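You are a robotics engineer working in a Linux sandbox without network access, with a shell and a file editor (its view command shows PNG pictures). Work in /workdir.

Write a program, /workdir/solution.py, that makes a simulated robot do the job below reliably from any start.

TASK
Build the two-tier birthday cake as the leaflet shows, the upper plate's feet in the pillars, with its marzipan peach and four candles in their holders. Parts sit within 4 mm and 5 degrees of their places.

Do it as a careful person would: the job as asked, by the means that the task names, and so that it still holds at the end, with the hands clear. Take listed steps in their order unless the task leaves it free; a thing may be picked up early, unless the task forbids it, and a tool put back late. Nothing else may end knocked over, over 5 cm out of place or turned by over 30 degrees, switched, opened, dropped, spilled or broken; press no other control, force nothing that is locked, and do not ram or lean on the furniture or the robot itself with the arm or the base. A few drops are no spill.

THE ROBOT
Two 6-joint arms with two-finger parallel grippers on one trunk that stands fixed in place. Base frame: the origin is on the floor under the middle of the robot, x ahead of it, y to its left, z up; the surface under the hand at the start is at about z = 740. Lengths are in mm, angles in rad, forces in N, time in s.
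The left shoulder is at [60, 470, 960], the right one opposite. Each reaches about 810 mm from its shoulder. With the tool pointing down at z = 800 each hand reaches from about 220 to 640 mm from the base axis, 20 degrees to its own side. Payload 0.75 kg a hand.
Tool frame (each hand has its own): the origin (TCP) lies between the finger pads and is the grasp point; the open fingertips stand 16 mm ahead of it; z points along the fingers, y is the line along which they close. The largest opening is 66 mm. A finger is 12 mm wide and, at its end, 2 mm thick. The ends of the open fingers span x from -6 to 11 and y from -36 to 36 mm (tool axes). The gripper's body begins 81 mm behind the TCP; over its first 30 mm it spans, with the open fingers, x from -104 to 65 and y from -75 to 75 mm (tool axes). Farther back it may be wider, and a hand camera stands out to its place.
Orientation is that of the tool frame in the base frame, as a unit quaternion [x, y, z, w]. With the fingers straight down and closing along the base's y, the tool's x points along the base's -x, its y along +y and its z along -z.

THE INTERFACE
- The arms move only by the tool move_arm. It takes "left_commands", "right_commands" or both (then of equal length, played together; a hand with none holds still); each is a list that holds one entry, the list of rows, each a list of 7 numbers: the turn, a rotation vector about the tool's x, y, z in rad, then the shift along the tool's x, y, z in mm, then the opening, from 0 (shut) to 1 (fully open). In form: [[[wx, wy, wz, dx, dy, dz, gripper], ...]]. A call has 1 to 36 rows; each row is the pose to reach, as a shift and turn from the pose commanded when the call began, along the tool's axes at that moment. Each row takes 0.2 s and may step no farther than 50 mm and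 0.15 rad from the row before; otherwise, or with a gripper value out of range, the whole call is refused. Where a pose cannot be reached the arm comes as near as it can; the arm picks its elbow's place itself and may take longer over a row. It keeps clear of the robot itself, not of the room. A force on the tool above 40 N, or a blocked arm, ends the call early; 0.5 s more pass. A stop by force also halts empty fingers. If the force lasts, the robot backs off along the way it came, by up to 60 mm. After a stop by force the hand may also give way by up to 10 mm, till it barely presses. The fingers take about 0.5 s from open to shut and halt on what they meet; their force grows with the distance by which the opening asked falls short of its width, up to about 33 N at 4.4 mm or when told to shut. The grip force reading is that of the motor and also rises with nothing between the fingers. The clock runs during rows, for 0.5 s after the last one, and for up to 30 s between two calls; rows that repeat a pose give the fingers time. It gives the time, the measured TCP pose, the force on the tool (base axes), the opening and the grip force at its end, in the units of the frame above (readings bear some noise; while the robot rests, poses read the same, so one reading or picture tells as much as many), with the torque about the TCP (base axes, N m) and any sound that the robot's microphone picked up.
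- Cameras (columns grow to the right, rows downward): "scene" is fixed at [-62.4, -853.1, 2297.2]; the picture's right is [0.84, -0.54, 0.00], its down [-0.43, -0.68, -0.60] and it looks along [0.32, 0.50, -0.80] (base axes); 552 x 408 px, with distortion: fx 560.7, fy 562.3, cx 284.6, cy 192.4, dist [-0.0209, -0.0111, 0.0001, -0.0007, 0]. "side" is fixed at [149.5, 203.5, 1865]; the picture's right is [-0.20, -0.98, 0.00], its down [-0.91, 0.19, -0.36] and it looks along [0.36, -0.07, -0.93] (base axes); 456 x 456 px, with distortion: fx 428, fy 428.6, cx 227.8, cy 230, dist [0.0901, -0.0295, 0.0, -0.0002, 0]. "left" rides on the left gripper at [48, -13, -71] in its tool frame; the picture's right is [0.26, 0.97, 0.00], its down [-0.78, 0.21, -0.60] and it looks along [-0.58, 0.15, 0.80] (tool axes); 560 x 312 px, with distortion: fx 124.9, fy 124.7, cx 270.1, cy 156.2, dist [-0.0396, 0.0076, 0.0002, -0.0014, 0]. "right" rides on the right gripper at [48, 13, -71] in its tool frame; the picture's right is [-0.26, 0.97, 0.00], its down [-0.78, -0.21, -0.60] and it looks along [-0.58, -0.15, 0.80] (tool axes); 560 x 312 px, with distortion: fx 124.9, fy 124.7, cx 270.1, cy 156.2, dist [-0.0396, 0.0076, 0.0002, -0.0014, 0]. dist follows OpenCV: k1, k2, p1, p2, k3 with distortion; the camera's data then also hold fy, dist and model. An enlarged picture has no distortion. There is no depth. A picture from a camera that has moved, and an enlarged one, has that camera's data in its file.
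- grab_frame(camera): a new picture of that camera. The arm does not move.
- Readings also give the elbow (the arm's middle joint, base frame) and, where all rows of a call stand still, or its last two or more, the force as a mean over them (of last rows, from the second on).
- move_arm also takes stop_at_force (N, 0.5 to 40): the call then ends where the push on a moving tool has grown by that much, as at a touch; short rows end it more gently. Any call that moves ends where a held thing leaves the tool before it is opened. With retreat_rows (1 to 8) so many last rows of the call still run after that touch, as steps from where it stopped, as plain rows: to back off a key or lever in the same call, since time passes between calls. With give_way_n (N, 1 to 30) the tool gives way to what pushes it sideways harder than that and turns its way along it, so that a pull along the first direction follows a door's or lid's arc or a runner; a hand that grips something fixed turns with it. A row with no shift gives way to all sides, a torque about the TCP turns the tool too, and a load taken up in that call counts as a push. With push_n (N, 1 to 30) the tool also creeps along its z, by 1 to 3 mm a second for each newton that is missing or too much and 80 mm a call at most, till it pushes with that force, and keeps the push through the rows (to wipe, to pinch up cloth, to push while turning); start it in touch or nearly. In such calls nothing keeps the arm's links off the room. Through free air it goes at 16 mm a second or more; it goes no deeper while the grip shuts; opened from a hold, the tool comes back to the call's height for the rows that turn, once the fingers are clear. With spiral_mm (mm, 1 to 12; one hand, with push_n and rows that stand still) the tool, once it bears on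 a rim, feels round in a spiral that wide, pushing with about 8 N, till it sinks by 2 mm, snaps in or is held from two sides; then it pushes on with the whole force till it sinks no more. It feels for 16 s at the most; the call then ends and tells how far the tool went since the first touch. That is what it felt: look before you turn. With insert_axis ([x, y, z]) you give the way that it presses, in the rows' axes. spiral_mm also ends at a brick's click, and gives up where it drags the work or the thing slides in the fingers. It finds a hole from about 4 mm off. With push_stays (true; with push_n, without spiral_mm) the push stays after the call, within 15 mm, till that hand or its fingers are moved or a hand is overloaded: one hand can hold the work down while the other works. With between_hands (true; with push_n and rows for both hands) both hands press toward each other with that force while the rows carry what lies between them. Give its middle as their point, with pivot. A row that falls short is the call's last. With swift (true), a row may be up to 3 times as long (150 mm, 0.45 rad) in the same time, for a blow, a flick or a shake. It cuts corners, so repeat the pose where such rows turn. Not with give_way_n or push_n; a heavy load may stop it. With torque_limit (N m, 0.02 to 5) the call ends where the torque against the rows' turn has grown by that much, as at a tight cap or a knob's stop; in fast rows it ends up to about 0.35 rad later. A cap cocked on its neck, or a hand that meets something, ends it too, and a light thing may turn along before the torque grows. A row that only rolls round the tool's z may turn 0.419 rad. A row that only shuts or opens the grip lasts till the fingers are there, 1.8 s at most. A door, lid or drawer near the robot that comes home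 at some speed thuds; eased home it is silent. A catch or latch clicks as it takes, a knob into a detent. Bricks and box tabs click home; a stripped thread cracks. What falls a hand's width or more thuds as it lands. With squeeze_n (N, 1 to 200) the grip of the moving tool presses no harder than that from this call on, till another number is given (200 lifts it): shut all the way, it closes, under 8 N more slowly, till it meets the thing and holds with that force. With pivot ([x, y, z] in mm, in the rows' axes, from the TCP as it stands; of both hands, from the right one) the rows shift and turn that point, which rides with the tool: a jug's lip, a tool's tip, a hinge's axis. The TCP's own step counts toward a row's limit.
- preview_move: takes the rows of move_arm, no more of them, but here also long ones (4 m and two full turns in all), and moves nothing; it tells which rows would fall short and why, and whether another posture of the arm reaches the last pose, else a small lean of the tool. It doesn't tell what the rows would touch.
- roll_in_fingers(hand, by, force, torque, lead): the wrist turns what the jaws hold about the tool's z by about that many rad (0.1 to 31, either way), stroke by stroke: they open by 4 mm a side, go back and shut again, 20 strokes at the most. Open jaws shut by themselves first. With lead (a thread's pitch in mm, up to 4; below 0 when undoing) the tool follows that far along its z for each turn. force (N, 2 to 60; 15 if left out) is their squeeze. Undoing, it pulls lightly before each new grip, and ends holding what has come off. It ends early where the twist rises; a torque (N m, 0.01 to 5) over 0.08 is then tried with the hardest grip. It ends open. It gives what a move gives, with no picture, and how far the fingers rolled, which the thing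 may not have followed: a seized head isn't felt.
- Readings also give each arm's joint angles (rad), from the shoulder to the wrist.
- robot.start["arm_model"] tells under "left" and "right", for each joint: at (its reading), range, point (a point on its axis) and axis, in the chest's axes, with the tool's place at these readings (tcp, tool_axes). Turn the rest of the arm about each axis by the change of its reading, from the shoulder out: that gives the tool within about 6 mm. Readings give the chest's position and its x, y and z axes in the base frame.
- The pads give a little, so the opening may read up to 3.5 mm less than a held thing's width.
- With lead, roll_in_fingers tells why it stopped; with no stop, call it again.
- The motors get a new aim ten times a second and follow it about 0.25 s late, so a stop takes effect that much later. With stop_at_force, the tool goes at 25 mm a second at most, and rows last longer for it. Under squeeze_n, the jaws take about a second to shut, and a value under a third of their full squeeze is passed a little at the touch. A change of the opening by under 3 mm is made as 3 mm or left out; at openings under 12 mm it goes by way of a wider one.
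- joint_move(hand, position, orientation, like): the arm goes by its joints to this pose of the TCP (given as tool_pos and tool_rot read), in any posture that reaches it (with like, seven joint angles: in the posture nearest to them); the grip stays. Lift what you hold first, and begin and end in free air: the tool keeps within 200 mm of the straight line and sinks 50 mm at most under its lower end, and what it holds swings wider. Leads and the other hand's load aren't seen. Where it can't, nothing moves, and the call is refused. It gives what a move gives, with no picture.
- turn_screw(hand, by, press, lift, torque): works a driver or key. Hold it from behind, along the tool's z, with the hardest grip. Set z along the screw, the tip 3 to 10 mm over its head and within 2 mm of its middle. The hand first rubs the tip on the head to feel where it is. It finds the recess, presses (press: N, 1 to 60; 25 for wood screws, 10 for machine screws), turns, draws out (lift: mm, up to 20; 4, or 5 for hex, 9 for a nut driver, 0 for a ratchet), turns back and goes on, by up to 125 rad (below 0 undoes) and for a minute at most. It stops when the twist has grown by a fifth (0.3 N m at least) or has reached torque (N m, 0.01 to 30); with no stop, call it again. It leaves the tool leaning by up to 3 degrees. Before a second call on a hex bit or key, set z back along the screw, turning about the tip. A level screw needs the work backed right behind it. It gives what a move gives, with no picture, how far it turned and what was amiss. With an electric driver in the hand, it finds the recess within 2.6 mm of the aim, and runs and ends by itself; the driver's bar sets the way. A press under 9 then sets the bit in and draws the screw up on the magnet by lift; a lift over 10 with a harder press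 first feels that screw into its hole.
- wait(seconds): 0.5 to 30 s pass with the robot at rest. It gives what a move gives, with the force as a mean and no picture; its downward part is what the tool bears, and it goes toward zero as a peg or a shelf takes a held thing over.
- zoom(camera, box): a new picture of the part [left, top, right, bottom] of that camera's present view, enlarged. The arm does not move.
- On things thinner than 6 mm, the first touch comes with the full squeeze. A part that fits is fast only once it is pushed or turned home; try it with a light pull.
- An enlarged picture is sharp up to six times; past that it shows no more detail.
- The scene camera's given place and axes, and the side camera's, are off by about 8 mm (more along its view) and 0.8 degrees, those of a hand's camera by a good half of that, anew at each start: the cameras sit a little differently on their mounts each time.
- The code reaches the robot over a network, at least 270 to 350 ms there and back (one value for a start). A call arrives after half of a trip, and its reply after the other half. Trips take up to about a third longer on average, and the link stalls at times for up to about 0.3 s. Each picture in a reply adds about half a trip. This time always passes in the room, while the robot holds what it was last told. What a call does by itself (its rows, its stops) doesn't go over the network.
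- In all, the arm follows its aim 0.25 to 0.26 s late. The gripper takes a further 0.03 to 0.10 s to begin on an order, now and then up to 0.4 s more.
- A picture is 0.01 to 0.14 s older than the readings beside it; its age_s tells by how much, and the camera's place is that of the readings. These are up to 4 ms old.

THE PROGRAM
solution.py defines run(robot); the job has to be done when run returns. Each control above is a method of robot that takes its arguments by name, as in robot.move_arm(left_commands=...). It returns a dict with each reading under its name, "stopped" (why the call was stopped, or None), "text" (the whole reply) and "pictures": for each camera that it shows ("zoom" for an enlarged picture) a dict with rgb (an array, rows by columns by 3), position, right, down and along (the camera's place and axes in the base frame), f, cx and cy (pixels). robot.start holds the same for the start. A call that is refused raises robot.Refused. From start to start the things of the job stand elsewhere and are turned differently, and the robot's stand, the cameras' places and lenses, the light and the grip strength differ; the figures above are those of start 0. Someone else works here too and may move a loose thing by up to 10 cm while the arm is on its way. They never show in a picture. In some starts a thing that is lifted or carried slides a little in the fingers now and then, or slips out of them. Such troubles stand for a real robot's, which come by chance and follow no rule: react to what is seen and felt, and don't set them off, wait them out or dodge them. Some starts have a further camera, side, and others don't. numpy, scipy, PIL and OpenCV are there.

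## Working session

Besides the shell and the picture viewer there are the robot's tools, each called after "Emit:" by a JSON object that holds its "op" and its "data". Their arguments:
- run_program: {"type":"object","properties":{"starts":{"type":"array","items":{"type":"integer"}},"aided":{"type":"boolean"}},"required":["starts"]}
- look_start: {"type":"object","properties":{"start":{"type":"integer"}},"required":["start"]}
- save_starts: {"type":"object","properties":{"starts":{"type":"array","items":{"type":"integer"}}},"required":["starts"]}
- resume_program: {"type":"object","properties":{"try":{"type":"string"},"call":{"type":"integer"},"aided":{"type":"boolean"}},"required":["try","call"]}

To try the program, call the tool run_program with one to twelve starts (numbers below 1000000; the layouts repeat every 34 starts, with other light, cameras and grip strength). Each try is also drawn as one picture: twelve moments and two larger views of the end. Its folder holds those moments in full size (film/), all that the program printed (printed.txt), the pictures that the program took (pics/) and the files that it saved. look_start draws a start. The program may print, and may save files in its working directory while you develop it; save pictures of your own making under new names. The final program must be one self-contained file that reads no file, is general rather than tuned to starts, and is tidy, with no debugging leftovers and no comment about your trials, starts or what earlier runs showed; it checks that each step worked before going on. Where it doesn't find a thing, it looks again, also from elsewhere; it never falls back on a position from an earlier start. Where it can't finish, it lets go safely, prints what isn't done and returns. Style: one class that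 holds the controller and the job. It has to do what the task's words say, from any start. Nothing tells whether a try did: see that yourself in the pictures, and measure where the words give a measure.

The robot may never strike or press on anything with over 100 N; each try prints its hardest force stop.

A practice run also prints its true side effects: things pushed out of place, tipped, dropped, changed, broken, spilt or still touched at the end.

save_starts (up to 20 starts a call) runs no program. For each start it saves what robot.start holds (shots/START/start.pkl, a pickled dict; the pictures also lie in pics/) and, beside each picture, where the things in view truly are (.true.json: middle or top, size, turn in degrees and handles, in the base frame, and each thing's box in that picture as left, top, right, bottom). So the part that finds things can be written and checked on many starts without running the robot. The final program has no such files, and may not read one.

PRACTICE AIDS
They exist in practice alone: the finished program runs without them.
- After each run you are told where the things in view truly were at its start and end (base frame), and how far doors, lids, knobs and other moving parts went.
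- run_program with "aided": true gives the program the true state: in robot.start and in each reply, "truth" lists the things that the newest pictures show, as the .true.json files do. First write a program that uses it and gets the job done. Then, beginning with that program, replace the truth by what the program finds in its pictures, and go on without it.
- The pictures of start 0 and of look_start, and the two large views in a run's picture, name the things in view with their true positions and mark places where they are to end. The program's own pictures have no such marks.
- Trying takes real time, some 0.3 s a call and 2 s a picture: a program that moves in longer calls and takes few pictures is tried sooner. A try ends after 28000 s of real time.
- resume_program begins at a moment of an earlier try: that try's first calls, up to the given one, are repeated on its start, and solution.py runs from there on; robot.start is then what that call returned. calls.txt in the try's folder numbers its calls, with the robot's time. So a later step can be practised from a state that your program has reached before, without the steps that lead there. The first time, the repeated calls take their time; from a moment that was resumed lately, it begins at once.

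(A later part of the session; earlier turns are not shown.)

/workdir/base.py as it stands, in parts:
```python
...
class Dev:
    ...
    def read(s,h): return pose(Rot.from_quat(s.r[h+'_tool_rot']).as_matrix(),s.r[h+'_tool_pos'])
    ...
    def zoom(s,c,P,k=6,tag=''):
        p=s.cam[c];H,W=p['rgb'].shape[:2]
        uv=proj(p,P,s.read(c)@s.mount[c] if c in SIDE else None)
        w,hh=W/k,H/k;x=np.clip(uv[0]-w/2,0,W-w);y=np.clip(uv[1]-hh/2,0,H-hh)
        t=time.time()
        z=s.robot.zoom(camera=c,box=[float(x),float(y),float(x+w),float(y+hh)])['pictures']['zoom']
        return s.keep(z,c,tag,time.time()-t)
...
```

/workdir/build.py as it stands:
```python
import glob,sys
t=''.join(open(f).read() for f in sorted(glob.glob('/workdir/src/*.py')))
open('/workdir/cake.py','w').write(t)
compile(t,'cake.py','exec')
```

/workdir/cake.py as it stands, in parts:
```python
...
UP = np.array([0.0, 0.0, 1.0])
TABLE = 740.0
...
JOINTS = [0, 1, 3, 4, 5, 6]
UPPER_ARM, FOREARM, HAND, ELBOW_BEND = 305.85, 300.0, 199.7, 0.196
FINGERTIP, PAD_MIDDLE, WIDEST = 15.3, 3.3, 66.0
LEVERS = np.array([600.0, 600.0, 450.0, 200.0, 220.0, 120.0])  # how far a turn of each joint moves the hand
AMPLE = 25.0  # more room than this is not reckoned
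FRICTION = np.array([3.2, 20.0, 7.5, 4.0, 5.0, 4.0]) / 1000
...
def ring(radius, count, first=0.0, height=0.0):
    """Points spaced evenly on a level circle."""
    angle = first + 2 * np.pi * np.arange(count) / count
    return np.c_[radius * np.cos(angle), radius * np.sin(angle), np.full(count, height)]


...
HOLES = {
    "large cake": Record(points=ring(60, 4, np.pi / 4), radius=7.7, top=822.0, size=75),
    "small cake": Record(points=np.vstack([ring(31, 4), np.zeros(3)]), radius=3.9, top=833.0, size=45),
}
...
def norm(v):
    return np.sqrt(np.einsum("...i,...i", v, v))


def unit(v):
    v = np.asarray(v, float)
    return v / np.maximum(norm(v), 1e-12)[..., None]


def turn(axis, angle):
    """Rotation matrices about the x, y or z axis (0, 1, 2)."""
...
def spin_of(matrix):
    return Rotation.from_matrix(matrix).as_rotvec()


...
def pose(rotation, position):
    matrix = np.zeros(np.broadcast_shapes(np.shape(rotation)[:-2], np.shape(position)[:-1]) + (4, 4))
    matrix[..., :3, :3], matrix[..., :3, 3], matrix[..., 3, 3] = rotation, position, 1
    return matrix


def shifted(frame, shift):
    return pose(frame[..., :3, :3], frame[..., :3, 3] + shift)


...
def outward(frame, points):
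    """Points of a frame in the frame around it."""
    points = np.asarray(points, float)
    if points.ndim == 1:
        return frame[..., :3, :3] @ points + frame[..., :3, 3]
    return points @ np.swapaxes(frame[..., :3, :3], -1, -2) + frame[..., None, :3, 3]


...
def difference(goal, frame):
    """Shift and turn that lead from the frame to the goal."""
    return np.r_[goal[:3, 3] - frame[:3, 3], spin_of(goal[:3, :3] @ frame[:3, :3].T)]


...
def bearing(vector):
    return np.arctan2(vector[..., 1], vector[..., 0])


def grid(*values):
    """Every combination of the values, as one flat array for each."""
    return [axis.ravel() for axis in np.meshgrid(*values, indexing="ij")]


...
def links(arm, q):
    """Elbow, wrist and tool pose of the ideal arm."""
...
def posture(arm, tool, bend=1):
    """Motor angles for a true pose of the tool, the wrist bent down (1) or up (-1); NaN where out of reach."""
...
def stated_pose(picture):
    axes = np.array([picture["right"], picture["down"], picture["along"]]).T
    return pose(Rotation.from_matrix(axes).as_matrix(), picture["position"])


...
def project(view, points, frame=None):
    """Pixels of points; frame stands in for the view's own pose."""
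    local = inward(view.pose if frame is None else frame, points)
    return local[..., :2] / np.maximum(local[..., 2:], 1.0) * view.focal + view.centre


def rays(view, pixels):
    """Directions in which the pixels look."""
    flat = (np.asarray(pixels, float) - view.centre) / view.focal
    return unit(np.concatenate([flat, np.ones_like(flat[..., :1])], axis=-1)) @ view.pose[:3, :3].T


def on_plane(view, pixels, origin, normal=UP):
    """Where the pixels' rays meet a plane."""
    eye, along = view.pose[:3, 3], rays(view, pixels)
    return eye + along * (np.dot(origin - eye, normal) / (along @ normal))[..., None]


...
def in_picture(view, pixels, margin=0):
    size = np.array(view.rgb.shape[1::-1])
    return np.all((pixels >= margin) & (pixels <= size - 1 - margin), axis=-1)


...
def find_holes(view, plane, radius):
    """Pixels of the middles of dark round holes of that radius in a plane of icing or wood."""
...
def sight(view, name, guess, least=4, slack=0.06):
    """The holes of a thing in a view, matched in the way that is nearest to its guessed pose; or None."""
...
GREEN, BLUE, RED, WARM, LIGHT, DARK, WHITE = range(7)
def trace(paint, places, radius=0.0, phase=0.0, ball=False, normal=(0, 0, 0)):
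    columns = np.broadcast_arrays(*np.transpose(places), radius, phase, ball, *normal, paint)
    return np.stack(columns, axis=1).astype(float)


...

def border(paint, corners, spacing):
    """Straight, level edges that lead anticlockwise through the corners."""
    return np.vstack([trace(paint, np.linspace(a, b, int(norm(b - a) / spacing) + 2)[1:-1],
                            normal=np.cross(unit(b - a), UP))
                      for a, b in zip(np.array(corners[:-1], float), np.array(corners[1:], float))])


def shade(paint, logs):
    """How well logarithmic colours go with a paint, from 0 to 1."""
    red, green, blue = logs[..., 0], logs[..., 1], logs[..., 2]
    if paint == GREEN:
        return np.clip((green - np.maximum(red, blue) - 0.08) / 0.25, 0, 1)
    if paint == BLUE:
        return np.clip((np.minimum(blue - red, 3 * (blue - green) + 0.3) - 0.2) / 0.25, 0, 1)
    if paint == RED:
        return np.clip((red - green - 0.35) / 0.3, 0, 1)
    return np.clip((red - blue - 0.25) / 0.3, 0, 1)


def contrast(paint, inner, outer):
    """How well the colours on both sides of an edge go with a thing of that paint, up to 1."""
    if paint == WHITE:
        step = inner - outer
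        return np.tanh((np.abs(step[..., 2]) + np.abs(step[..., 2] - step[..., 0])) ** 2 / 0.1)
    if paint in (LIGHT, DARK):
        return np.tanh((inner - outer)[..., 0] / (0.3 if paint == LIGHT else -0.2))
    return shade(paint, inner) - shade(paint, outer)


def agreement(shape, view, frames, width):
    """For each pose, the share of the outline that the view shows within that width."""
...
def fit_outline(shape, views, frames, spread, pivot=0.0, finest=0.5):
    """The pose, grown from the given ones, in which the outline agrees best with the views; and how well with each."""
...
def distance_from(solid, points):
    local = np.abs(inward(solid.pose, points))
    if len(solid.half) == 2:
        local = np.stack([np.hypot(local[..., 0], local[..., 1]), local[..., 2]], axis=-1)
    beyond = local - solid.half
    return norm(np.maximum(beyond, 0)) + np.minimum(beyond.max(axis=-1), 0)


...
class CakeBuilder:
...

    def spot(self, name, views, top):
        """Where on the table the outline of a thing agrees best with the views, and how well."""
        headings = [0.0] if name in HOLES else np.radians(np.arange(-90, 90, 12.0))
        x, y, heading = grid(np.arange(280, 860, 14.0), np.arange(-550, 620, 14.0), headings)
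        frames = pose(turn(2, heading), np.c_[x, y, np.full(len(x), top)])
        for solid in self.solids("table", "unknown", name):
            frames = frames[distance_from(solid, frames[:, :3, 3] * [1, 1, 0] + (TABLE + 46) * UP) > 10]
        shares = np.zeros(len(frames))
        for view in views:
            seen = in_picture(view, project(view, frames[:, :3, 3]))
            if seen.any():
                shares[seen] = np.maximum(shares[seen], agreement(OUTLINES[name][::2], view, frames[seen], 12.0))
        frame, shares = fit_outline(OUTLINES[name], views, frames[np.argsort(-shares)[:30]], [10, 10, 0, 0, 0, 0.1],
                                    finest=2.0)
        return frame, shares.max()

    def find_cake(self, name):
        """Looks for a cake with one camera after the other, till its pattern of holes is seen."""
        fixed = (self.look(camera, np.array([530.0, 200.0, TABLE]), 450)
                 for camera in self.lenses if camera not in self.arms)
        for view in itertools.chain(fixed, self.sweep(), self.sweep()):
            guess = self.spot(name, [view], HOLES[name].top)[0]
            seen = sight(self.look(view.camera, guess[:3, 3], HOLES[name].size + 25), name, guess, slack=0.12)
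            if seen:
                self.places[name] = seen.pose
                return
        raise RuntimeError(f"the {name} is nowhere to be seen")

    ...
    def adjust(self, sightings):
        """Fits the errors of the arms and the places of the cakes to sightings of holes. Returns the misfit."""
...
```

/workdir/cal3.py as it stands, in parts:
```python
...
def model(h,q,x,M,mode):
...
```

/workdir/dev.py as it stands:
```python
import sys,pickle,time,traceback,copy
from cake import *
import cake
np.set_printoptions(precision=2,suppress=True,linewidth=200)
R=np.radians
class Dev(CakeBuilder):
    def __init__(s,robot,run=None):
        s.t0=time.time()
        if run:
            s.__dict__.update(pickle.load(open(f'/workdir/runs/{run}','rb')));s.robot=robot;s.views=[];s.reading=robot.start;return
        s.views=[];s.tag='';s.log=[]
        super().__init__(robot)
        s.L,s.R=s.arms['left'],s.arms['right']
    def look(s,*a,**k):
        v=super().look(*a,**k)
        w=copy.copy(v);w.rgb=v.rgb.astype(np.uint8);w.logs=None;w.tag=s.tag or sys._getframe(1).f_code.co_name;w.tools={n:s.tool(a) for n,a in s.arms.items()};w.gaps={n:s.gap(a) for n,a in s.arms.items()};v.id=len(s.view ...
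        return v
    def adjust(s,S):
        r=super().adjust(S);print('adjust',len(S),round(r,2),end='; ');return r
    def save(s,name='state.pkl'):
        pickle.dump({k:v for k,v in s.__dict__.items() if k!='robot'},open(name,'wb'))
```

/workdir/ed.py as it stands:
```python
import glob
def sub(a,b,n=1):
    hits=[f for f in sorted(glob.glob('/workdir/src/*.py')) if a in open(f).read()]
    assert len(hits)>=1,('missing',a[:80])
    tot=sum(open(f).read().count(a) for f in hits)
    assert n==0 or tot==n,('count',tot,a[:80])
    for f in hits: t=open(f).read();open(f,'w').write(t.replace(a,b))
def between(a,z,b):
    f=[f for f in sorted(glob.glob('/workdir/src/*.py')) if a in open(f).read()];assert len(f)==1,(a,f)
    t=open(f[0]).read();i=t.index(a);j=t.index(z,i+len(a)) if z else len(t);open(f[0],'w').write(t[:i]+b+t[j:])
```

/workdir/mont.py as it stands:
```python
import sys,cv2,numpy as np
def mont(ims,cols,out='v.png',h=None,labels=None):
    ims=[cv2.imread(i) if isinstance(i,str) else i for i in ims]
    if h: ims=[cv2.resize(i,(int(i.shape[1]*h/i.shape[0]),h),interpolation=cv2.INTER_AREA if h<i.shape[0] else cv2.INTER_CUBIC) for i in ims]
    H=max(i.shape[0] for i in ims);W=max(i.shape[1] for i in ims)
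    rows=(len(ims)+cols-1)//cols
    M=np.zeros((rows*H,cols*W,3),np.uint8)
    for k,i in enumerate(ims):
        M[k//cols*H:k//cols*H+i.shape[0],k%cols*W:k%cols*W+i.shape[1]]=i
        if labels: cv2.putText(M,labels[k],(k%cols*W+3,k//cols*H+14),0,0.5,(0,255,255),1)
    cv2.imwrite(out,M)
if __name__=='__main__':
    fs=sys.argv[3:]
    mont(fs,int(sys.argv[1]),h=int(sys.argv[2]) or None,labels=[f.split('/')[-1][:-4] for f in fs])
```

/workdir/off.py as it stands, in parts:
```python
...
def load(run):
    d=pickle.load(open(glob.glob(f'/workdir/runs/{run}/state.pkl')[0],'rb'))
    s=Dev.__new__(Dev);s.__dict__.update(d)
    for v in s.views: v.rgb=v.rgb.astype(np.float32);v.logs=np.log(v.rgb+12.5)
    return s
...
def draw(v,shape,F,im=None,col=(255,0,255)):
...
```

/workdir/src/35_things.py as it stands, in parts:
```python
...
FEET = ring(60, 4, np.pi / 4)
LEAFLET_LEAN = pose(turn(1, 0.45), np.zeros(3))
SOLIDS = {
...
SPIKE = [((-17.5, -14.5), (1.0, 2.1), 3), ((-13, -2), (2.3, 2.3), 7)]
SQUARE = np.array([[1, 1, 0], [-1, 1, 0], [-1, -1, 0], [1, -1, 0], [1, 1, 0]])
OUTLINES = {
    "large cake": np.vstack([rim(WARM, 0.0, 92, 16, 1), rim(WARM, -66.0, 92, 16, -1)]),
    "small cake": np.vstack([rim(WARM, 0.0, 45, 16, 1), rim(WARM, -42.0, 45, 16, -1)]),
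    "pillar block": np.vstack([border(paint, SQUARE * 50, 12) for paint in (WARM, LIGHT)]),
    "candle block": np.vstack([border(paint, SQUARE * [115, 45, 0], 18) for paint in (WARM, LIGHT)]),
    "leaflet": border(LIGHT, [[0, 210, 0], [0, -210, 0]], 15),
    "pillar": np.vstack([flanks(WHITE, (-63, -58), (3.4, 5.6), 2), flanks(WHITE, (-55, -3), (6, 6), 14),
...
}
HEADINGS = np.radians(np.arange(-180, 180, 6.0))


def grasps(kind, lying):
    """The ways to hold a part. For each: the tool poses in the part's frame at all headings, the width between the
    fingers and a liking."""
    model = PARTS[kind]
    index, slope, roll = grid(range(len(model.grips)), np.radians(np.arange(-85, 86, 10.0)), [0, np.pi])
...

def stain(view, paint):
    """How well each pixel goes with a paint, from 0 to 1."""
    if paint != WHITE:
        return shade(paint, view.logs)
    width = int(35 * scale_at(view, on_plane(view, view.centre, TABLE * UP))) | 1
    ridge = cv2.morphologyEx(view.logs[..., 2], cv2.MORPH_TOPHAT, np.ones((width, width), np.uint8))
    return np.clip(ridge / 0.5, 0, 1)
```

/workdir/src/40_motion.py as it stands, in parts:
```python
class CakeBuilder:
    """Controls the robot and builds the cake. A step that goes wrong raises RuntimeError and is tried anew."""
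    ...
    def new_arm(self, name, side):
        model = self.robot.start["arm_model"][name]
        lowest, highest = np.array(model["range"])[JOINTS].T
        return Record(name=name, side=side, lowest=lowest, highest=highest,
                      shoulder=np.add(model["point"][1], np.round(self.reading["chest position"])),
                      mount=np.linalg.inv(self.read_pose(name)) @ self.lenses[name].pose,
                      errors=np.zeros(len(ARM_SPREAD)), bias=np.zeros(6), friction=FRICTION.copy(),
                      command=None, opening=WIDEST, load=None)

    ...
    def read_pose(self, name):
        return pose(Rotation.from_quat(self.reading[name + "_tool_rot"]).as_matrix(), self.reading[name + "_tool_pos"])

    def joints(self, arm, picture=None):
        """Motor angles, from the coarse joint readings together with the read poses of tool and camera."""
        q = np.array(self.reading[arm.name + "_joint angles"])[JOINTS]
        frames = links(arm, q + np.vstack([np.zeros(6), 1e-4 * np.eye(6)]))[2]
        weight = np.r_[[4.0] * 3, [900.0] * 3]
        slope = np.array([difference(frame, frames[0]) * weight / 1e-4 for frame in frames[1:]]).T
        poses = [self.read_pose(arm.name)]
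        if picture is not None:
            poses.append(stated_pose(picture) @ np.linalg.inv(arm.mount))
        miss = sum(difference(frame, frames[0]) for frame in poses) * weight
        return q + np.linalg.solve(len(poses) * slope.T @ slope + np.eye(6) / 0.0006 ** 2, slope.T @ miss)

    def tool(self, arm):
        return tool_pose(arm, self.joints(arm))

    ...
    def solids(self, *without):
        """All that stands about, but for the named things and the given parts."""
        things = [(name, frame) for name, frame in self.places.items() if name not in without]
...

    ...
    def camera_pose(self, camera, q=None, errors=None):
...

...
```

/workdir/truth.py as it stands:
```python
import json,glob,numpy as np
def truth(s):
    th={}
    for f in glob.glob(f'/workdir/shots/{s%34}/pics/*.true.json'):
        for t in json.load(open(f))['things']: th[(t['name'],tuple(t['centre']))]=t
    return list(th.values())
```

View /workdir/v.png

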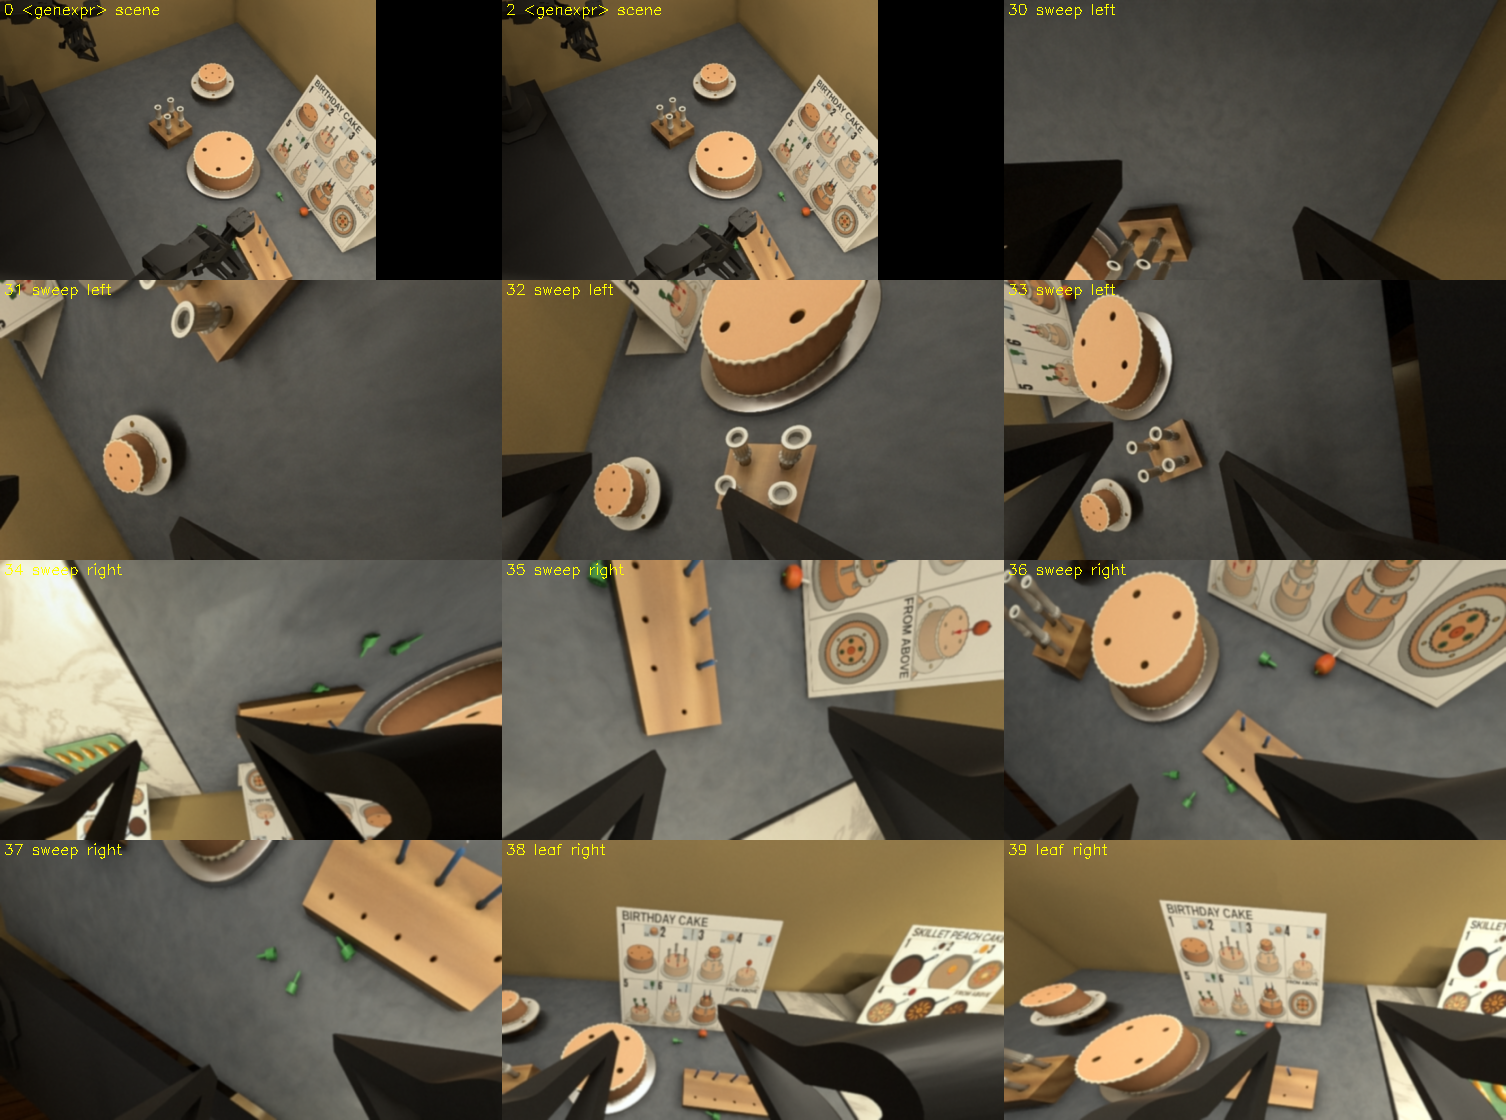

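```bash
cd /workdir && cat > t1.py <<'E'
from off import *
s=load('030_start18')
k=312/280
def tri(obs):
    A=np.zeros((3,3));b=np.zeros(3)
    for v,p in obs:
        d=rays(v,p);M=np.eye(3)-np.outer(d,d);A+=M;b+=M@v.pose[:3,3]
    return np.linalg.solve(A,b)
a,b=s.views[38],s.views[39]
pa=lambda x,y:np.array([(x-502)*k,(y-840)*k]);pb=lambda x,y:np.array([(x-1004)*k,(y-840)*k])
print(tri([(a,pa(617,907)),(b,pb(1160,900))]),tri([(a,pa(783,921)),(b,pb(1326,913))]),tri([(a,pa(622,1023)),(b,pb(1193,1017))]))
print(on_plane(b,pb(1193,1017),740*UP),on_plane(b,pb(1321,1025),740*UP))
for i,v in enumerate(s.views):
    if v.tag=='calibrate':
        v.pose=s.camera_pose(v.camera,v.joints)
        for n in HOLES:
            g=sight(v,n,s.places[n],slack=.08)
            if g:
                P=on_plane(v,g.pixels,s.places[n][:3,3]);print(i,v.camera,n,(P-outward(s.places[n],HOLES[n].points[g.index])).mean(0)[:2],v.joints)
print(s.L.errors*np.r_[[57.3]*8,1,1,1,57.3,57.3,1,1,1,[57.3]*3])
print(s.R.errors*np.r_[[57.3]*8,1,1,1,57.3,57.3,1,1,1,[57.3]*3])
E
python3 t1.py
```

```text
[ 893.03   21.9  1007.32] [ 875.98 -395.33 1008.22] [740.75  28.08 749.34]
[748.42  38.19 740.  ] [ 736.58 -392.64  740.  ]
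4 left large cake [ 0.43 -0.17] [0.5  0.07 2.01 0.84 0.33 0.63]
6 left large cake [-0.2   0.28] [ 0.38  0.17  2.19 -0.53 -0.72  2.4 ]
7 left large cake [ 3.98 -0.72] [ 0.84  0.11  1.9  -0.93  0.46  2.66]
8 left large cake [-0.5  -0.21] [ 0.92  0.34  1.36 -0.36  1.    1.99]
9 left large cake [-0.2   0.34] [0.48 0.26 1.48 0.34 0.86 2.67]
10 left large cake [-0.29  0.12] [0.45 0.56 0.89 0.16 1.11 2.36]
11 left large cake [ 0.46 -0.48] [ 0.83  0.71  0.48 -0.24  1.44  1.52]
12 left large cake [-0.27 -0.19] [0.39 0.83 0.54 0.45 1.68 0.53]
13 left large cake [ 0.39 -0.13] [ 0.74  0.85  0.51 -0.1   1.42 -1.65]
14 left large cake [-0.01  0.33] [ 0.76  0.48  1.   -0.01  1.47 -1.09]
15 left small cake [-0.55 -0.13] [ 0.28  0.55  0.94 -0.2   1.19 -0.9 ]
16 left small cake [ 0.09 -0.16] [ 0.3   0.22  1.46 -0.28  0.99 -1.78]
17 left small cake [0.09 0.24] [-0.06  0.25  1.7   0.53  0.7  -0.47]
18 left small cake [-0.02 -0.04] [-0.1   0.51  1.45  0.76  1.01  1.86]
19 right large cake [-0.38 -0.22] [0.58 0.11 2.04 0.97 0.51 1.23]
20 right large cake [0.33 0.45] [ 0.89  0.26  1.88  0.9  -0.49  0.8 ]
21 right large cake [0.14 0.18] [0.56 0.44 1.54 1.26 0.28 0.45]
22 right large cake [ 0.04 -0.41] [0.49 0.67 1.19 0.81 1.01 2.02]
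23 right large cake [0.08 0.43] [0.31 0.88 0.61 0.93 1.65 2.24]
24 right large cake [-0.16 -0.4 ] [0.64 0.72 0.57 0.15 1.36 0.49]
25 right large cake [-0.13 -0.1 ] [ 1.06  0.76  0.65 -0.33  1.6  -0.89]
26 right large cake [-0.08  0.07] [ 1.18  0.57  1.29 -0.84  1.41 -1.45]
27 right large cake [-0.04  0.29] [ 0.85  0.32  1.52 -0.51  0.71 -0.91]
28 right large cake [-0.24 -0.34] [ 1.02  0.4   1.27 -0.62  0.8   1.67]
29 right large cake [0.25 0.07] [ 1.12  0.75  0.78 -0.61  1.42  2.07]
[-0.6   0.38 -0.09  2.95 -2.03 -4.39  0.08  0.56  0.15  1.72  0.19 -0.15 -0.28 -7.17  6.58 11.86  0.25  0.42  0.03]
[-0.59 -0.14  0.46  0.89 -1.22 -1.32  0.29 -0.06 -0.15 -1.72 -0.19 -0.2  -0.35  1.63  0.58  2.01 -0.32  0.06 -0.01]
```

```bash
cd /workdir && cat > t1.py <<'E'
from off import *
s=load('030_start18')
ims=[]
for i in (5,7):
    v=s.views[i];v.pose=s.camera_pose(v.camera,v.joints)
    im=v.rgb[:,:,::-1].astype(np.uint8).copy()
    for p in project(v,outward(s.places['large cake'],FEET)): cv2.circle(im,tuple(p.round().astype(int).tolist()),2,(255,0,255),-1)
    for p in find_holes(v,s.places['large cake'],7.7): cv2.circle(im,tuple(p.round().astype(int).tolist()),2,(0,255,0),-1)
    ims.append(im)
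mont(ims,2)
E
python3 t1.py; sed -n 8,30p runs/030_start18/calls.txt | cut -c1-150; ls runs/030_start18/pics | head -20
```

```text
8 10.3 s joint_move
9 11.7 s joint_move
10 12.8 s joint_move
11 13.2 s zoom
12 13.8 s zoom
13 14.4 s zoom
14 15.0 s zoom
15 16.8 s joint_move
16 18.5 s joint_move
17 19.6 s joint_move
18 19.9 s zoom
19 22.1 s joint_move
20 23.7 s joint_move
21 24.9 s joint_move
22 25.4 s zoom
23 27.2 s joint_move
24 28.9 s joint_move
25 30.0 s joint_move
26 30.4 s zoom
27 32.6 s joint_move
28 34.4 s joint_move
29 35.5 s joint_move
30 35.9 s zoom
000_left.json
000_left.png
000_right.json
000_right.png
000_scene.json
000_scene.png
000_side.json
000_side.png
013_zoom.json
013_zoom.png
014_zoom.json
014_zoom.png
015_zoom.json
015_zoom.png
016_zoom.json
016_zoom.png
021_zoom.json
021_zoom.png
026_zoom.json
026_zoom.png
```

View /workdir/v.png

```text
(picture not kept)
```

```bash
cd /workdir && cat > t1.py <<'E'
from off import *
import json
for run in ('030_start18','030_start10','030_start7'):
  s=load(run);J=sorted(glob.glob(f'runs/{run}/pics/*zoom.json'))
  out=[]
  for i,v in enumerate(s.views):
    if v.tag=='calibrate':
        v.pose=s.camera_pose(v.camera,v.joints);arm=s.arms[v.camera];j=json.load(open(J[i]))
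        d=difference(stated_pose(j)@np.linalg.inv(arm.mount),links(arm,v.joints)[2])
        for n in HOLES:
            g=sight(v,n,s.places[n],least=3,slack=.08)
            if g:
                P=outward(s.places[n],HOLES[n].points[g.index]);e=np.cross(rays(v,g.pixels),P-v.pose[:3,3]).mean(0)
                out.append(f"{i}:{norm(e):.1f}({norm(d[:3]):.1f},{j.get('age_s')})")
  print(run,' '.join(out))
E
python3 t1.py
```

```text
030_start18 4:0.3(0.7,0.035) 5:0.1(0.8,0.04) 6:0.2(1.1,0.019) 7:2.9(2.0,0.027) 8:0.4(0.6,0.029) 9:0.3(1.3,0.018) 10:0.3(1.4,0.014) 11:0.6(1.0,0.044) 12:0.3(0.4,0.026) 13:0.4(1.5,0.041) 14:0.3(1.5,0.037) 15:0.5(0.8,0.023) 16:0.2(1.4,0.025) 17:0.3(0.2,0.043) 18:0.0(1.3,0.018) 19:0.3(0.5,0.017) 20:0.4(0.7,0.029) 21:0.2(0.5,0.021) 22:0.3(0.8,0.036) 23:0.3(0.9,0.022) 24:0.4(0.4,0.03) 25:0.1(0.7,0.026) 26:0.1(0.8,0.028) 27:0.2(0.7,0.03) 28:0.4(0.5,0.035) 29:0.2(0.4,0.024)
030_start10 4:0.0(0.9,0.039) 5:0.2(1.2,0.051) 6:0.5(1.7,0.03) 7:0.2(1.1,0.052) 8:0.1(0.2,0.054) 9:0.3(1.1,0.04) 10:0.0(0.8,0.028) 11:0.3(1.5,0.037) 12:0.1(1.6,0.042) 13:0.1(1.5,0.053) 14:0.3(1.2,0.028) 15:0.2(0.7,0.023) 16:0.1(0.9,0.05) 17:0.1(1.4,0.049) 18:0.1(1.5,0.029) 19:0.1(0.7,0.034) 20:0.2(0.5,0.052) 21:0.3(0.4,0.043) 22:0.1(0.6,0.046) 23:0.3(0.3,0.038) 24:0.1(0.9,0.033) 25:0.4(0.7,0.038) 26:0.3(0.6,0.034) 27:0.0(0.9,0.039) 28:0.0(0.8,0.025) 29:0.1(1.0,0.026)
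030_start7 8:0.3(1.0,0.026) 9:0.4(1.2,0.039) 10:0.1(0.7,0.029) 11:0.2(0.8,0.05) 12:0.3(1.0,0.053) 13:0.3(0.8,0.03) 14:0.1(1.9,0.044) 15:0.3(1.8,0.02) 16:0.2(1.9,0.051) 17:0.3(1.9,0.037) 18:0.1(2.0,0.048) 19:0.1(1.5,0.038) 20:0.1(1.1,0.051) 21:0.3(1.7,0.045) 22:0.3(1.4,0.025) 23:0.2(0.6,0.033) 24:0.1(0.6,0.049) 25:0.1(0.6,0.053) 26:0.1(0.8,0.053) 27:0.1(0.5,0.05) 28:0.2(0.4,0.027) 29:0.1(0.3,0.05) 30:0.2(0.4,0.03) 31:0.1(0.4,0.027) 32:0.2(0.7,0.044) 33:0.1(0.2,0.031)
```

```bash
cd /workdir && cat > t1.py <<'E'
from off import *
import json
for run in ('030_start18',):
  s=load(run);J=sorted(glob.glob(f'runs/{run}/pics/*zoom.json'))
  print(open(J[7]).read()[:600])
  for i,v in enumerate(s.views[:15]):
    if v.tag=='calibrate':
        arm=s.arms[v.camera];j=json.load(open(J[i]));F=links(arm,v.joints)[2]
        d=difference(stated_pose(j)@np.linalg.inv(arm.mount),F)
        print(i,d[:3]@F[:3,:3],1000*d[3:]@F[:3,:3],d[:3])
d=pickle.load(open('shots/18/start.pkl','rb'));p=d['pictures']['left'];print({k:v for k,v in p.items() if k!='rgb'},d['left_tool_rot'],d['left_tool_pos'])
E
python3 t1.py
```

```text
{"position": [381.4, 112.4, 1053.7], "right": [-0.6317, 0.0727, -0.7718], "down": [-0.217, 0.9392, 0.266], "along": [0.7442, 0.3356, -0.5775], "f": 268.0, "cx": 223.5, "cy": 354.1, "age_s": 0.027}
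4 [ 0.55  0.46 -0.  ] [ 0.18 -2.72  0.54] [-0.61 -0.21 -0.31]
5 [0.41 0.73 0.13] [ 0.31 -2.24  0.27] [-0.15 -0.23 -0.8 ]
6 [0.56 0.89 0.18] [ 2.14 -2.92 -0.09] [-0.52 -0.74 -0.57]
7 [ 1.    1.64 -0.4 ] [-6.55  0.76  3.1 ] [-1.59 -0.28 -1.11]
8 [ 0.39  0.36 -0.14] [ 0.31 -3.25 -0.92] [-0.53 -0.1  -0.12]
9 [0.13 1.3  0.07] [ 2.52 -2.92 -1.82] [-0.86 -0.98  0.12]
10 [ 0.15  1.41 -0.16] [ 1.76 -3.07 -1.67] [-1.25 -0.66 -0.17]
11 [ 0.64  0.76 -0.2 ] [ 0.41 -2.4  -0.94] [-0.94  0.14 -0.35]
12 [0.11 0.27 0.24] [ 1.03 -3.4  -1.46] [-0.15  0.13 -0.31]
13 [-0.81  1.28 -0.07] [ 3.73 -1.39 -0.69] [ 0.2  -1.45  0.4 ]
14 [-0.89  1.16  0.17] [ 2.19 -0.81 -1.02] [ 0.88 -1.18  0.1 ]
{'position': array([ 287.7,   99.6, 1113.2]), 'right': array([-0.26,  0.97,  0.01]), 'down': array([0.78, 0.2 , 0.59]), 'along': array([ 0.57,  0.16, -0.81]), 'f': 124.9, 'cx': 270.1, 'cy': 156.2, 'fy': 124.7, 'dist': array([-0.04,  0.01,  0.  , -0.  ,  0.  ]), 'model': 'radial', 'age_s': 0.037} [0.0, 1.0, 0.005, -0.004] [335.4, 114.3, 1042.0]
```

```bash
cd /workdir && cat > t1.py <<'E'
from off import *
import json
for run in ('030_start18','030_start10','030_start7'):
 for mix in (0,0.5,1,-1):
  s=load(run);J=sorted(glob.glob(f'runs/{run}/pics/*zoom.json'));S=[]
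  for i,v in enumerate(s.views):
    if v.tag=='calibrate' and (i!=7 or '18' not in run):
        arm=s.arms[v.camera];j=json.load(open(J[i]));e=arm.errors;arm.errors=0*e
        q=posture(arm,stated_pose(j)@np.linalg.inv(arm.mount),np.sign(v.joints[4]));arm.errors=e
        v.joints=v.joints+mix*(q-v.joints);v.pose=s.camera_pose(v.camera,v.joints)
        for n in HOLES:
            g=sight(v,n,s.places[n],least=4,slack=.08)
            if g:S.append(g)
  print(run,mix,end=' ');s.adjust(S);print(s.places['large cake'][:2,3],s.places['small cake'][:2,3],s.L.errors[13:16],s.R.errors[13:16])
M=[]
for k in range(34):
    d=pickle.load(open(f'shots/{k}/start.pkl','rb'));r=Record(start=d);c=CakeBuilder(r);M.append(np.r_[c.arms['left'].mount[:3,3],1000*spin_of(c.arms['left'].mount[:3,:3])])
print(np.mean(M,0),np.std(M,0))
E
python3 t1.py
```

```text
030_start18 0 adjust 24 0.67; [583.49  25.45] [720.24 336.9 ] [-6.67  6.1  12.14] [1.59 0.54 2.  ]
030_start18 0.5 adjust 24 0.54; [583.76  25.34] [720.34 336.93] [-6.63  5.61 12.5 ] [1.68 0.75 2.3 ]
030_start18 1 adjust 24 0.47; [584.    25.31] [720.38 337.  ] [-6.59  5.16 12.84] [1.78 0.95 2.6 ]
030_start18 -1 adjust 24 0.97; [582.79  25.69] [719.93 336.79] [-6.7   7.15 11.5 ] [1.36 0.27 1.4 ]
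030_start10 0 adjust 25 0.48; [529.12  81.45] [513.94 448.34] [-5.54  0.04  6.29] [ 3.4  -0.6  -8.08]
030_start10 0.5 adjust 25 0.39; [529.58  81.47] [514.48 448.37] [-6.03  0.1   6.3 ] [ 3.45 -0.85 -7.98]
030_start10 1 adjust 25 0.36; [530.02  81.49] [515.03 448.39] [-6.52  0.13  6.32] [ 3.58 -1.1  -7.88]
030_start10 -1 adjust 24 0.71; [528.04  81.17] [512.8  448.04] [-4.54 -0.03  6.25] [ 3.27  0.04 -8.43]
030_start7 0 adjust 26 0.49; [584.15  29.58] [634.3  399.98] [-2.19  3.91 -1.32] [-2.35  0.15  1.14]
030_start7 0.5 adjust 26 0.43; [584.22  29.44] [634.18 399.72] [-2.48  3.35 -1.46] [-2.42 -0.16  1.21]
030_start7 1 adjust 26 0.45; [584.27  29.3 ] [634.08 399.43] [-2.8   2.83 -1.6 ] [-2.47 -0.45  1.28]
030_start7 -1 adjust 26 0.75; [583.97  29.88] [634.46 400.58] [-1.52  5.1  -1.12] [-2.25  0.8   1.04]
[  48.07  -12.74  -70.98 -543.71 -418.26 1264.51] [0.87 0.79 0.44 1.18 1.54 0.96]
```

```bash
cd /workdir && cat > t1.py <<'E'
from off import *
import json
for run in ('030_start18','030_start10','030_start7'):
  s=load(run);J=sorted(glob.glob(f'runs/{run}/pics/*zoom.json'))
  for arm in s.arms.values():
    D=[]
    M=pose(arm.mount[:3,:3],[48.07,12.74*arm.side,-70.98])
    for i,v in enumerate(s.views):
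      if v.camera==arm.name:
        j=json.load(open(J[i]));e=arm.errors;arm.errors=0*e
        q=posture(arm,stated_pose(j)@np.linalg.inv(arm.mount),np.sign(v.joints[4]));arm.errors=e
        F=links(arm,v.joints-(q-v.joints))[2]
        D.append(difference(F,stated_pose(j)@np.linalg.inv(M))*[1,1,1,1e3,1e3,1e3])
    print(run,arm.name,np.median(D,0),1.5*np.median(np.abs(D-np.median(D,0)),0),arm.mount[:3,3]-M[:3,3])
E
python3 t1.py
```

```text
030_start18 left [ 0.65  1.22 -0.07 -2.    1.48 -3.77] [0.43 0.25 0.24 3.91 3.37 2.98] [ 0.2  -1.25  0.02]
030_start18 right [ 0.84  0.4  -0.2  -1.57 -1.76 -0.05] [0.31 0.46 0.43 2.11 1.83 1.67] [ 0.54 -0.21 -0.04]
030_start10 left [-1.74 -0.1  -0.22 -1.87 -0.25 -0.68] [0.36 0.39 0.19 5.1  3.75 3.5 ] [-1.21  0.22 -0.34]
030_start10 right [-0.71  0.4  -0.19 -0.1  -1.53 -2.37] [0.3  0.51 0.24 3.98 2.38 1.29] [-0.29 -0.71 -0.05]
030_start7 left [-1.49  1.16  0.15 -3.18  0.77 -1.13] [0.38 0.4  0.48 2.9  6.28 3.04] [-0.97 -1.04 -0.38]
030_start7 right [ 0.15  0.69 -0.12 -0.53 -1.45  1.84] [0.41 0.25 0.37 2.22 1.55 1.28] [-0.04 -0.67 -0.11]
```

```bash
cd /workdir && cat > t1.py <<'E'
from off import *
A=[];B=[]
for k in range(34):
    d=pickle.load(open(f'shots/{k}/start.pkl','rb'));r=Record(start=d);c=CakeBuilder(r)
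    for arm in c.arms.values():
        F=links(arm,np.array(d[arm.name+'_joint angles'])[JOINTS])[2]
        M=pose(arm.mount[:3,:3],[48.07,12.74*arm.side,-70.98])
        A.append(difference(c.read_pose(arm.name),F));B.append(difference(c.lenses[arm.name].pose@np.linalg.inv(M),F))
for X in A,B: print(np.mean(X,0)*[1,1,1,1e3,1e3,1e3],np.std(X,0)*[1,1,1,1e3,1e3,1e3])
print(np.corrcoef(np.array(A)[:,0],np.array(B)[:,0]))
E
python3 t1.py
```

```text
[ 0.1  -0.03 -0.03 -0.07 -1.12 -0.13] [0.26 0.23 0.31 1.16 1.26 1.2 ]
[ 0.12 -0.02 -0.02 -0.07 -1.12 -0.13] [0.82 0.65 0.56 1.16 1.26 1.2 ]
[[1.   0.42]
 [0.42 1.  ]]
```

```bash
cd /workdir
python3 - <<'E'
from ed import *
sub('''        lowest, highest = np.array(model["range"])[JOINTS].T
''','''        lowest, highest = np.array(model["range"])[JOINTS].T
        tool, camera = self.read_pose(name), self.lenses[name].pose
        mount = pose(tool[:3, :3].T @ camera[:3, :3], CAMERA * [1, side, 1])
''')
sub('''                      mount=np.linalg.inv(self.read_pose(name)) @ self.lenses[name].pose,
''','''                      mount=mount, camera_shift=(camera - tool @ mount)[:3, 3],
''')
sub('''FINGERTIP, PAD_MIDDLE, WIDEST = 15.3, 3.3, 66.0
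''','''FINGERTIP, PAD_MIDDLE, WIDEST = 15.3, 3.3, 66.0
CAMERA = np.array([48.0, 12.7, -71.0])
''')
between('''    def joints(self, arm, picture=None):''','''    def tool(self, arm):''','''    def joints(self, arm, picture=None):
        """Motor angles: the coarse joint readings, refined by the read pose of the tool or by that of a picture."""
        q = np.array(self.reading[arm.name + "_joint angles"])[JOINTS]
        read, weight = self.read_pose(arm.name), np.r_[[4.0] * 3, [900.0] * 3]
        if picture is not None:
            read, weight = shifted(stated_pose(picture), -arm.camera_shift) @ np.linalg.inv(arm.mount), 8 * weight
        frames = links(arm, q + np.vstack([np.zeros(6), 1e-4 * np.eye(6)]))[2]
        slope = np.array([difference(frame, frames[0]) * weight / 1e-4 for frame in frames[1:]]).T
        miss = difference(read, frames[0]) * weight
        return q + np.linalg.solve(slope.T @ slope + np.eye(6) / 0.0006 ** 2, slope.T @ miss)

''')
between('''def border(paint''','''def contrast(''','''def border(paint, corners, spacing):
    """The straight edges of a flat shape with these corners."""
    sides = np.roll(corners, -1, axis=0) - corners
    facing = unit(np.cross(sides[0], sides[1]))
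    return np.vstack([trace(paint, np.linspace(corner, corner + side, int(norm(side) / spacing) + 2)[1:-1],
                            normal=np.cross(unit(side), facing)) for corner, side in zip(corners, sides)])


def standing(shape, places):
    """What shows above a surface of an outline that stands in it at each of the places."""
    rows = np.vstack([shape + np.pad(place, (0, 7)) for place in places])
    return rows[rows[:, 2] >= 0]


def tint(paint, logs):
    """How strongly logarithmic colours lean toward a paint."""
    red, green, blue = logs[..., 0], logs[..., 1], logs[..., 2]
    if paint == GREEN:
        return (green - np.maximum(red, blue) - 0.08) / 0.25
    if paint == BLUE:
        return (np.minimum(blue - red, 3 * (blue - green) + 0.3) - 0.2) / 0.25
    if paint == RED:
        return (red - green - 0.35) / 0.3
    return (red - blue - 0.25) / 0.3 if paint == WARM else blue / 0.5


''')
sub("    return shade(paint, inner) - shade(paint, outer)","    return tint(paint, inner).clip(0, 1) - tint(paint, outer).clip(0, 1)")
sub("LEAFLET_LEAN = pose(turn(1, 0.45), np.zeros(3))","LEAFLET_LEAN = pose(turn(1, 0.49), np.zeros(3))")
sub("SQUARE = np.array([[1, 1, 0], [-1, 1, 0], [-1, -1, 0], [1, -1, 0], [1, 1, 0]])","SQUARE = ring(np.sqrt(2), 4, np.pi / 4)")
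sub('''border(LIGHT, [[0, 210, 0], [0, -210, 0]], 15),''','''border(LIGHT, outward(LEAFLET_LEAN, SQUARE[:, ::-1] * [0, 210, 150] + 150 * UP), 15),''')
between('''def stain(view''','','')
sub('''HEADINGS = np.radians(np.arange(-180, 180, 6.0))
''','''HEADINGS = np.radians(np.arange(-180, 180, 6.0))
# The blocks: the height of their top, and the parts that come in them.
BLOCKS = {
    "pillar block": Record(top=780.0, kind="pillar", places=25 * SQUARE + 30 * UP),
    "candle block": Record(top=766.0, kind="candle", places=np.array([[45.0 * k - 88, 25, -20] for k in range(4)])),
}
''')
between('''    def spot(self''','''    def find_cake(''','''    def spot(self, name, shape, views, top, headings=(0.0,)):
        """Where on the table the outline of a thing agrees best with the views, and how well."""
        x, y, heading = grid(np.arange(280, 860, 14.0), np.arange(-550, 620, 14.0), headings)
        frames = pose(turn(2, heading), np.c_[x, y, np.full(len(x), top)])
        for solid in self.solids("table", "unknown", name):
            frames = frames[distance_from(solid, frames[:, :3, 3] * [1, 1, 0] + (TABLE + 46) * UP) > 10]
        shares = np.zeros(len(frames))
        for view in views:
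            seen = in_picture(view, project(view, frames[:, :3, 3]))
            if seen.any():
                shares[seen] += agreement(shape[::len(shape) // 40 | 1], view, frames[seen], 12.0).clip(0) ** 2
        frame, shares = fit_outline(shape, views, frames[np.argsort(-shares)[:30]], [10, 10, 0, 0, 0, 0.1], finest=2.0)
        return frame, shares.max()

''')
sub("guess = self.spot(name, [view], HOLES[name].top)[0]","guess = self.spot(name, OUTLINES[name], [view], HOLES[name].top)[0]")
E
tail -5 src/35_things.py; python3 build.py; cat > t1.py <<'E'
from off import *
from truth import truth
ims=[]
for k in (18,10,7):
  s=load(f'030_start{k}');V=[v for v in s.views if v.tag=='sweep'];T=truth(k)
  for n,b in BLOCKS.items():
    t=time.time();sh=np.vstack([OUTLINES[n],standing(OUTLINES[b.kind],b.places)[::3]])
    F,sc=s.spot(n,sh,V,b.top,HEADINGS[::2]);s.places[n]=F
    print(k,n,F[:3,3],np.degrees(bearing(F[:3,0])).round(1),round(sc,2),round(time.time()-t,1),outward(F,b.places)[:,:2].round().tolist())
  t=time.time();F,sc=s.spot('leaflet',OUTLINES['leaflet'],V,TABLE,np.linspace(-.6,.6,13));print(F[:3,3],np.degrees(bearing(F[:3,0])),sc,time.time()-t)
  ims+=[draw(v,OUTLINES['leaflet'],F) for v in s.views[-1:]]
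mont(ims,3,h=260)
E
python3 t1.py
```

```text
def middle_of(part):
    return outward(part.pose, PARTS[part.kind].middle * UP)

Traceback (most recent call last):
  File "/workdir/t1.py", line 8, in <module>
    F,sc=s.spot(n,sh,V,b.top,HEADINGS[::2]);s.places[n]=F
         ~~~~~~^^^^^^^^^^^^^^^^^^^^^^^^^^^^
  File "/workdir/cake.py", line 854, in spot
    shares[seen] += agreement(shape[::len(shape) // 40 | 1], view, frames[seen], 12.0).clip(0) ** 2
                    ~~~~~~~~~^^^^^^^^^^^^^^^^^^^^^^^^^^^^^^^^^^^^^^^^^^^^^^^^^^^^^^^^^
  File "/workdir/cake.py", line 407, in agreement
    inner, outer = (cv2.remap(view.logs, project(view, outward(frames, side)).astype(np.float32), None,
    ^^^^^^^^^^^^
  File "/workdir/cake.py", line 407, in <genexpr>
    inner, outer = (cv2.remap(view.logs, project(view, outward(frames, side)).astype(np.float32), None,
                    ~~~~~~~~~^^^^^^^^^^^^^^^^^^^^^^^^^^^^^^^^^^^^^^^^^^^^^^^^^^^^^^^^^^^^^^^^^^^^^^^^^^
cv2.error: OpenCV(4.12.0) /io/opencv/modules/imgproc/src/imgwarp.cpp:1713: error: (-215:Assertion failed) dst.cols < SHRT_MAX && dst.rows < SHRT_MAX && src.cols < SHRT_MAX && src.rows < SHRT_MAX in function 'remap'
```

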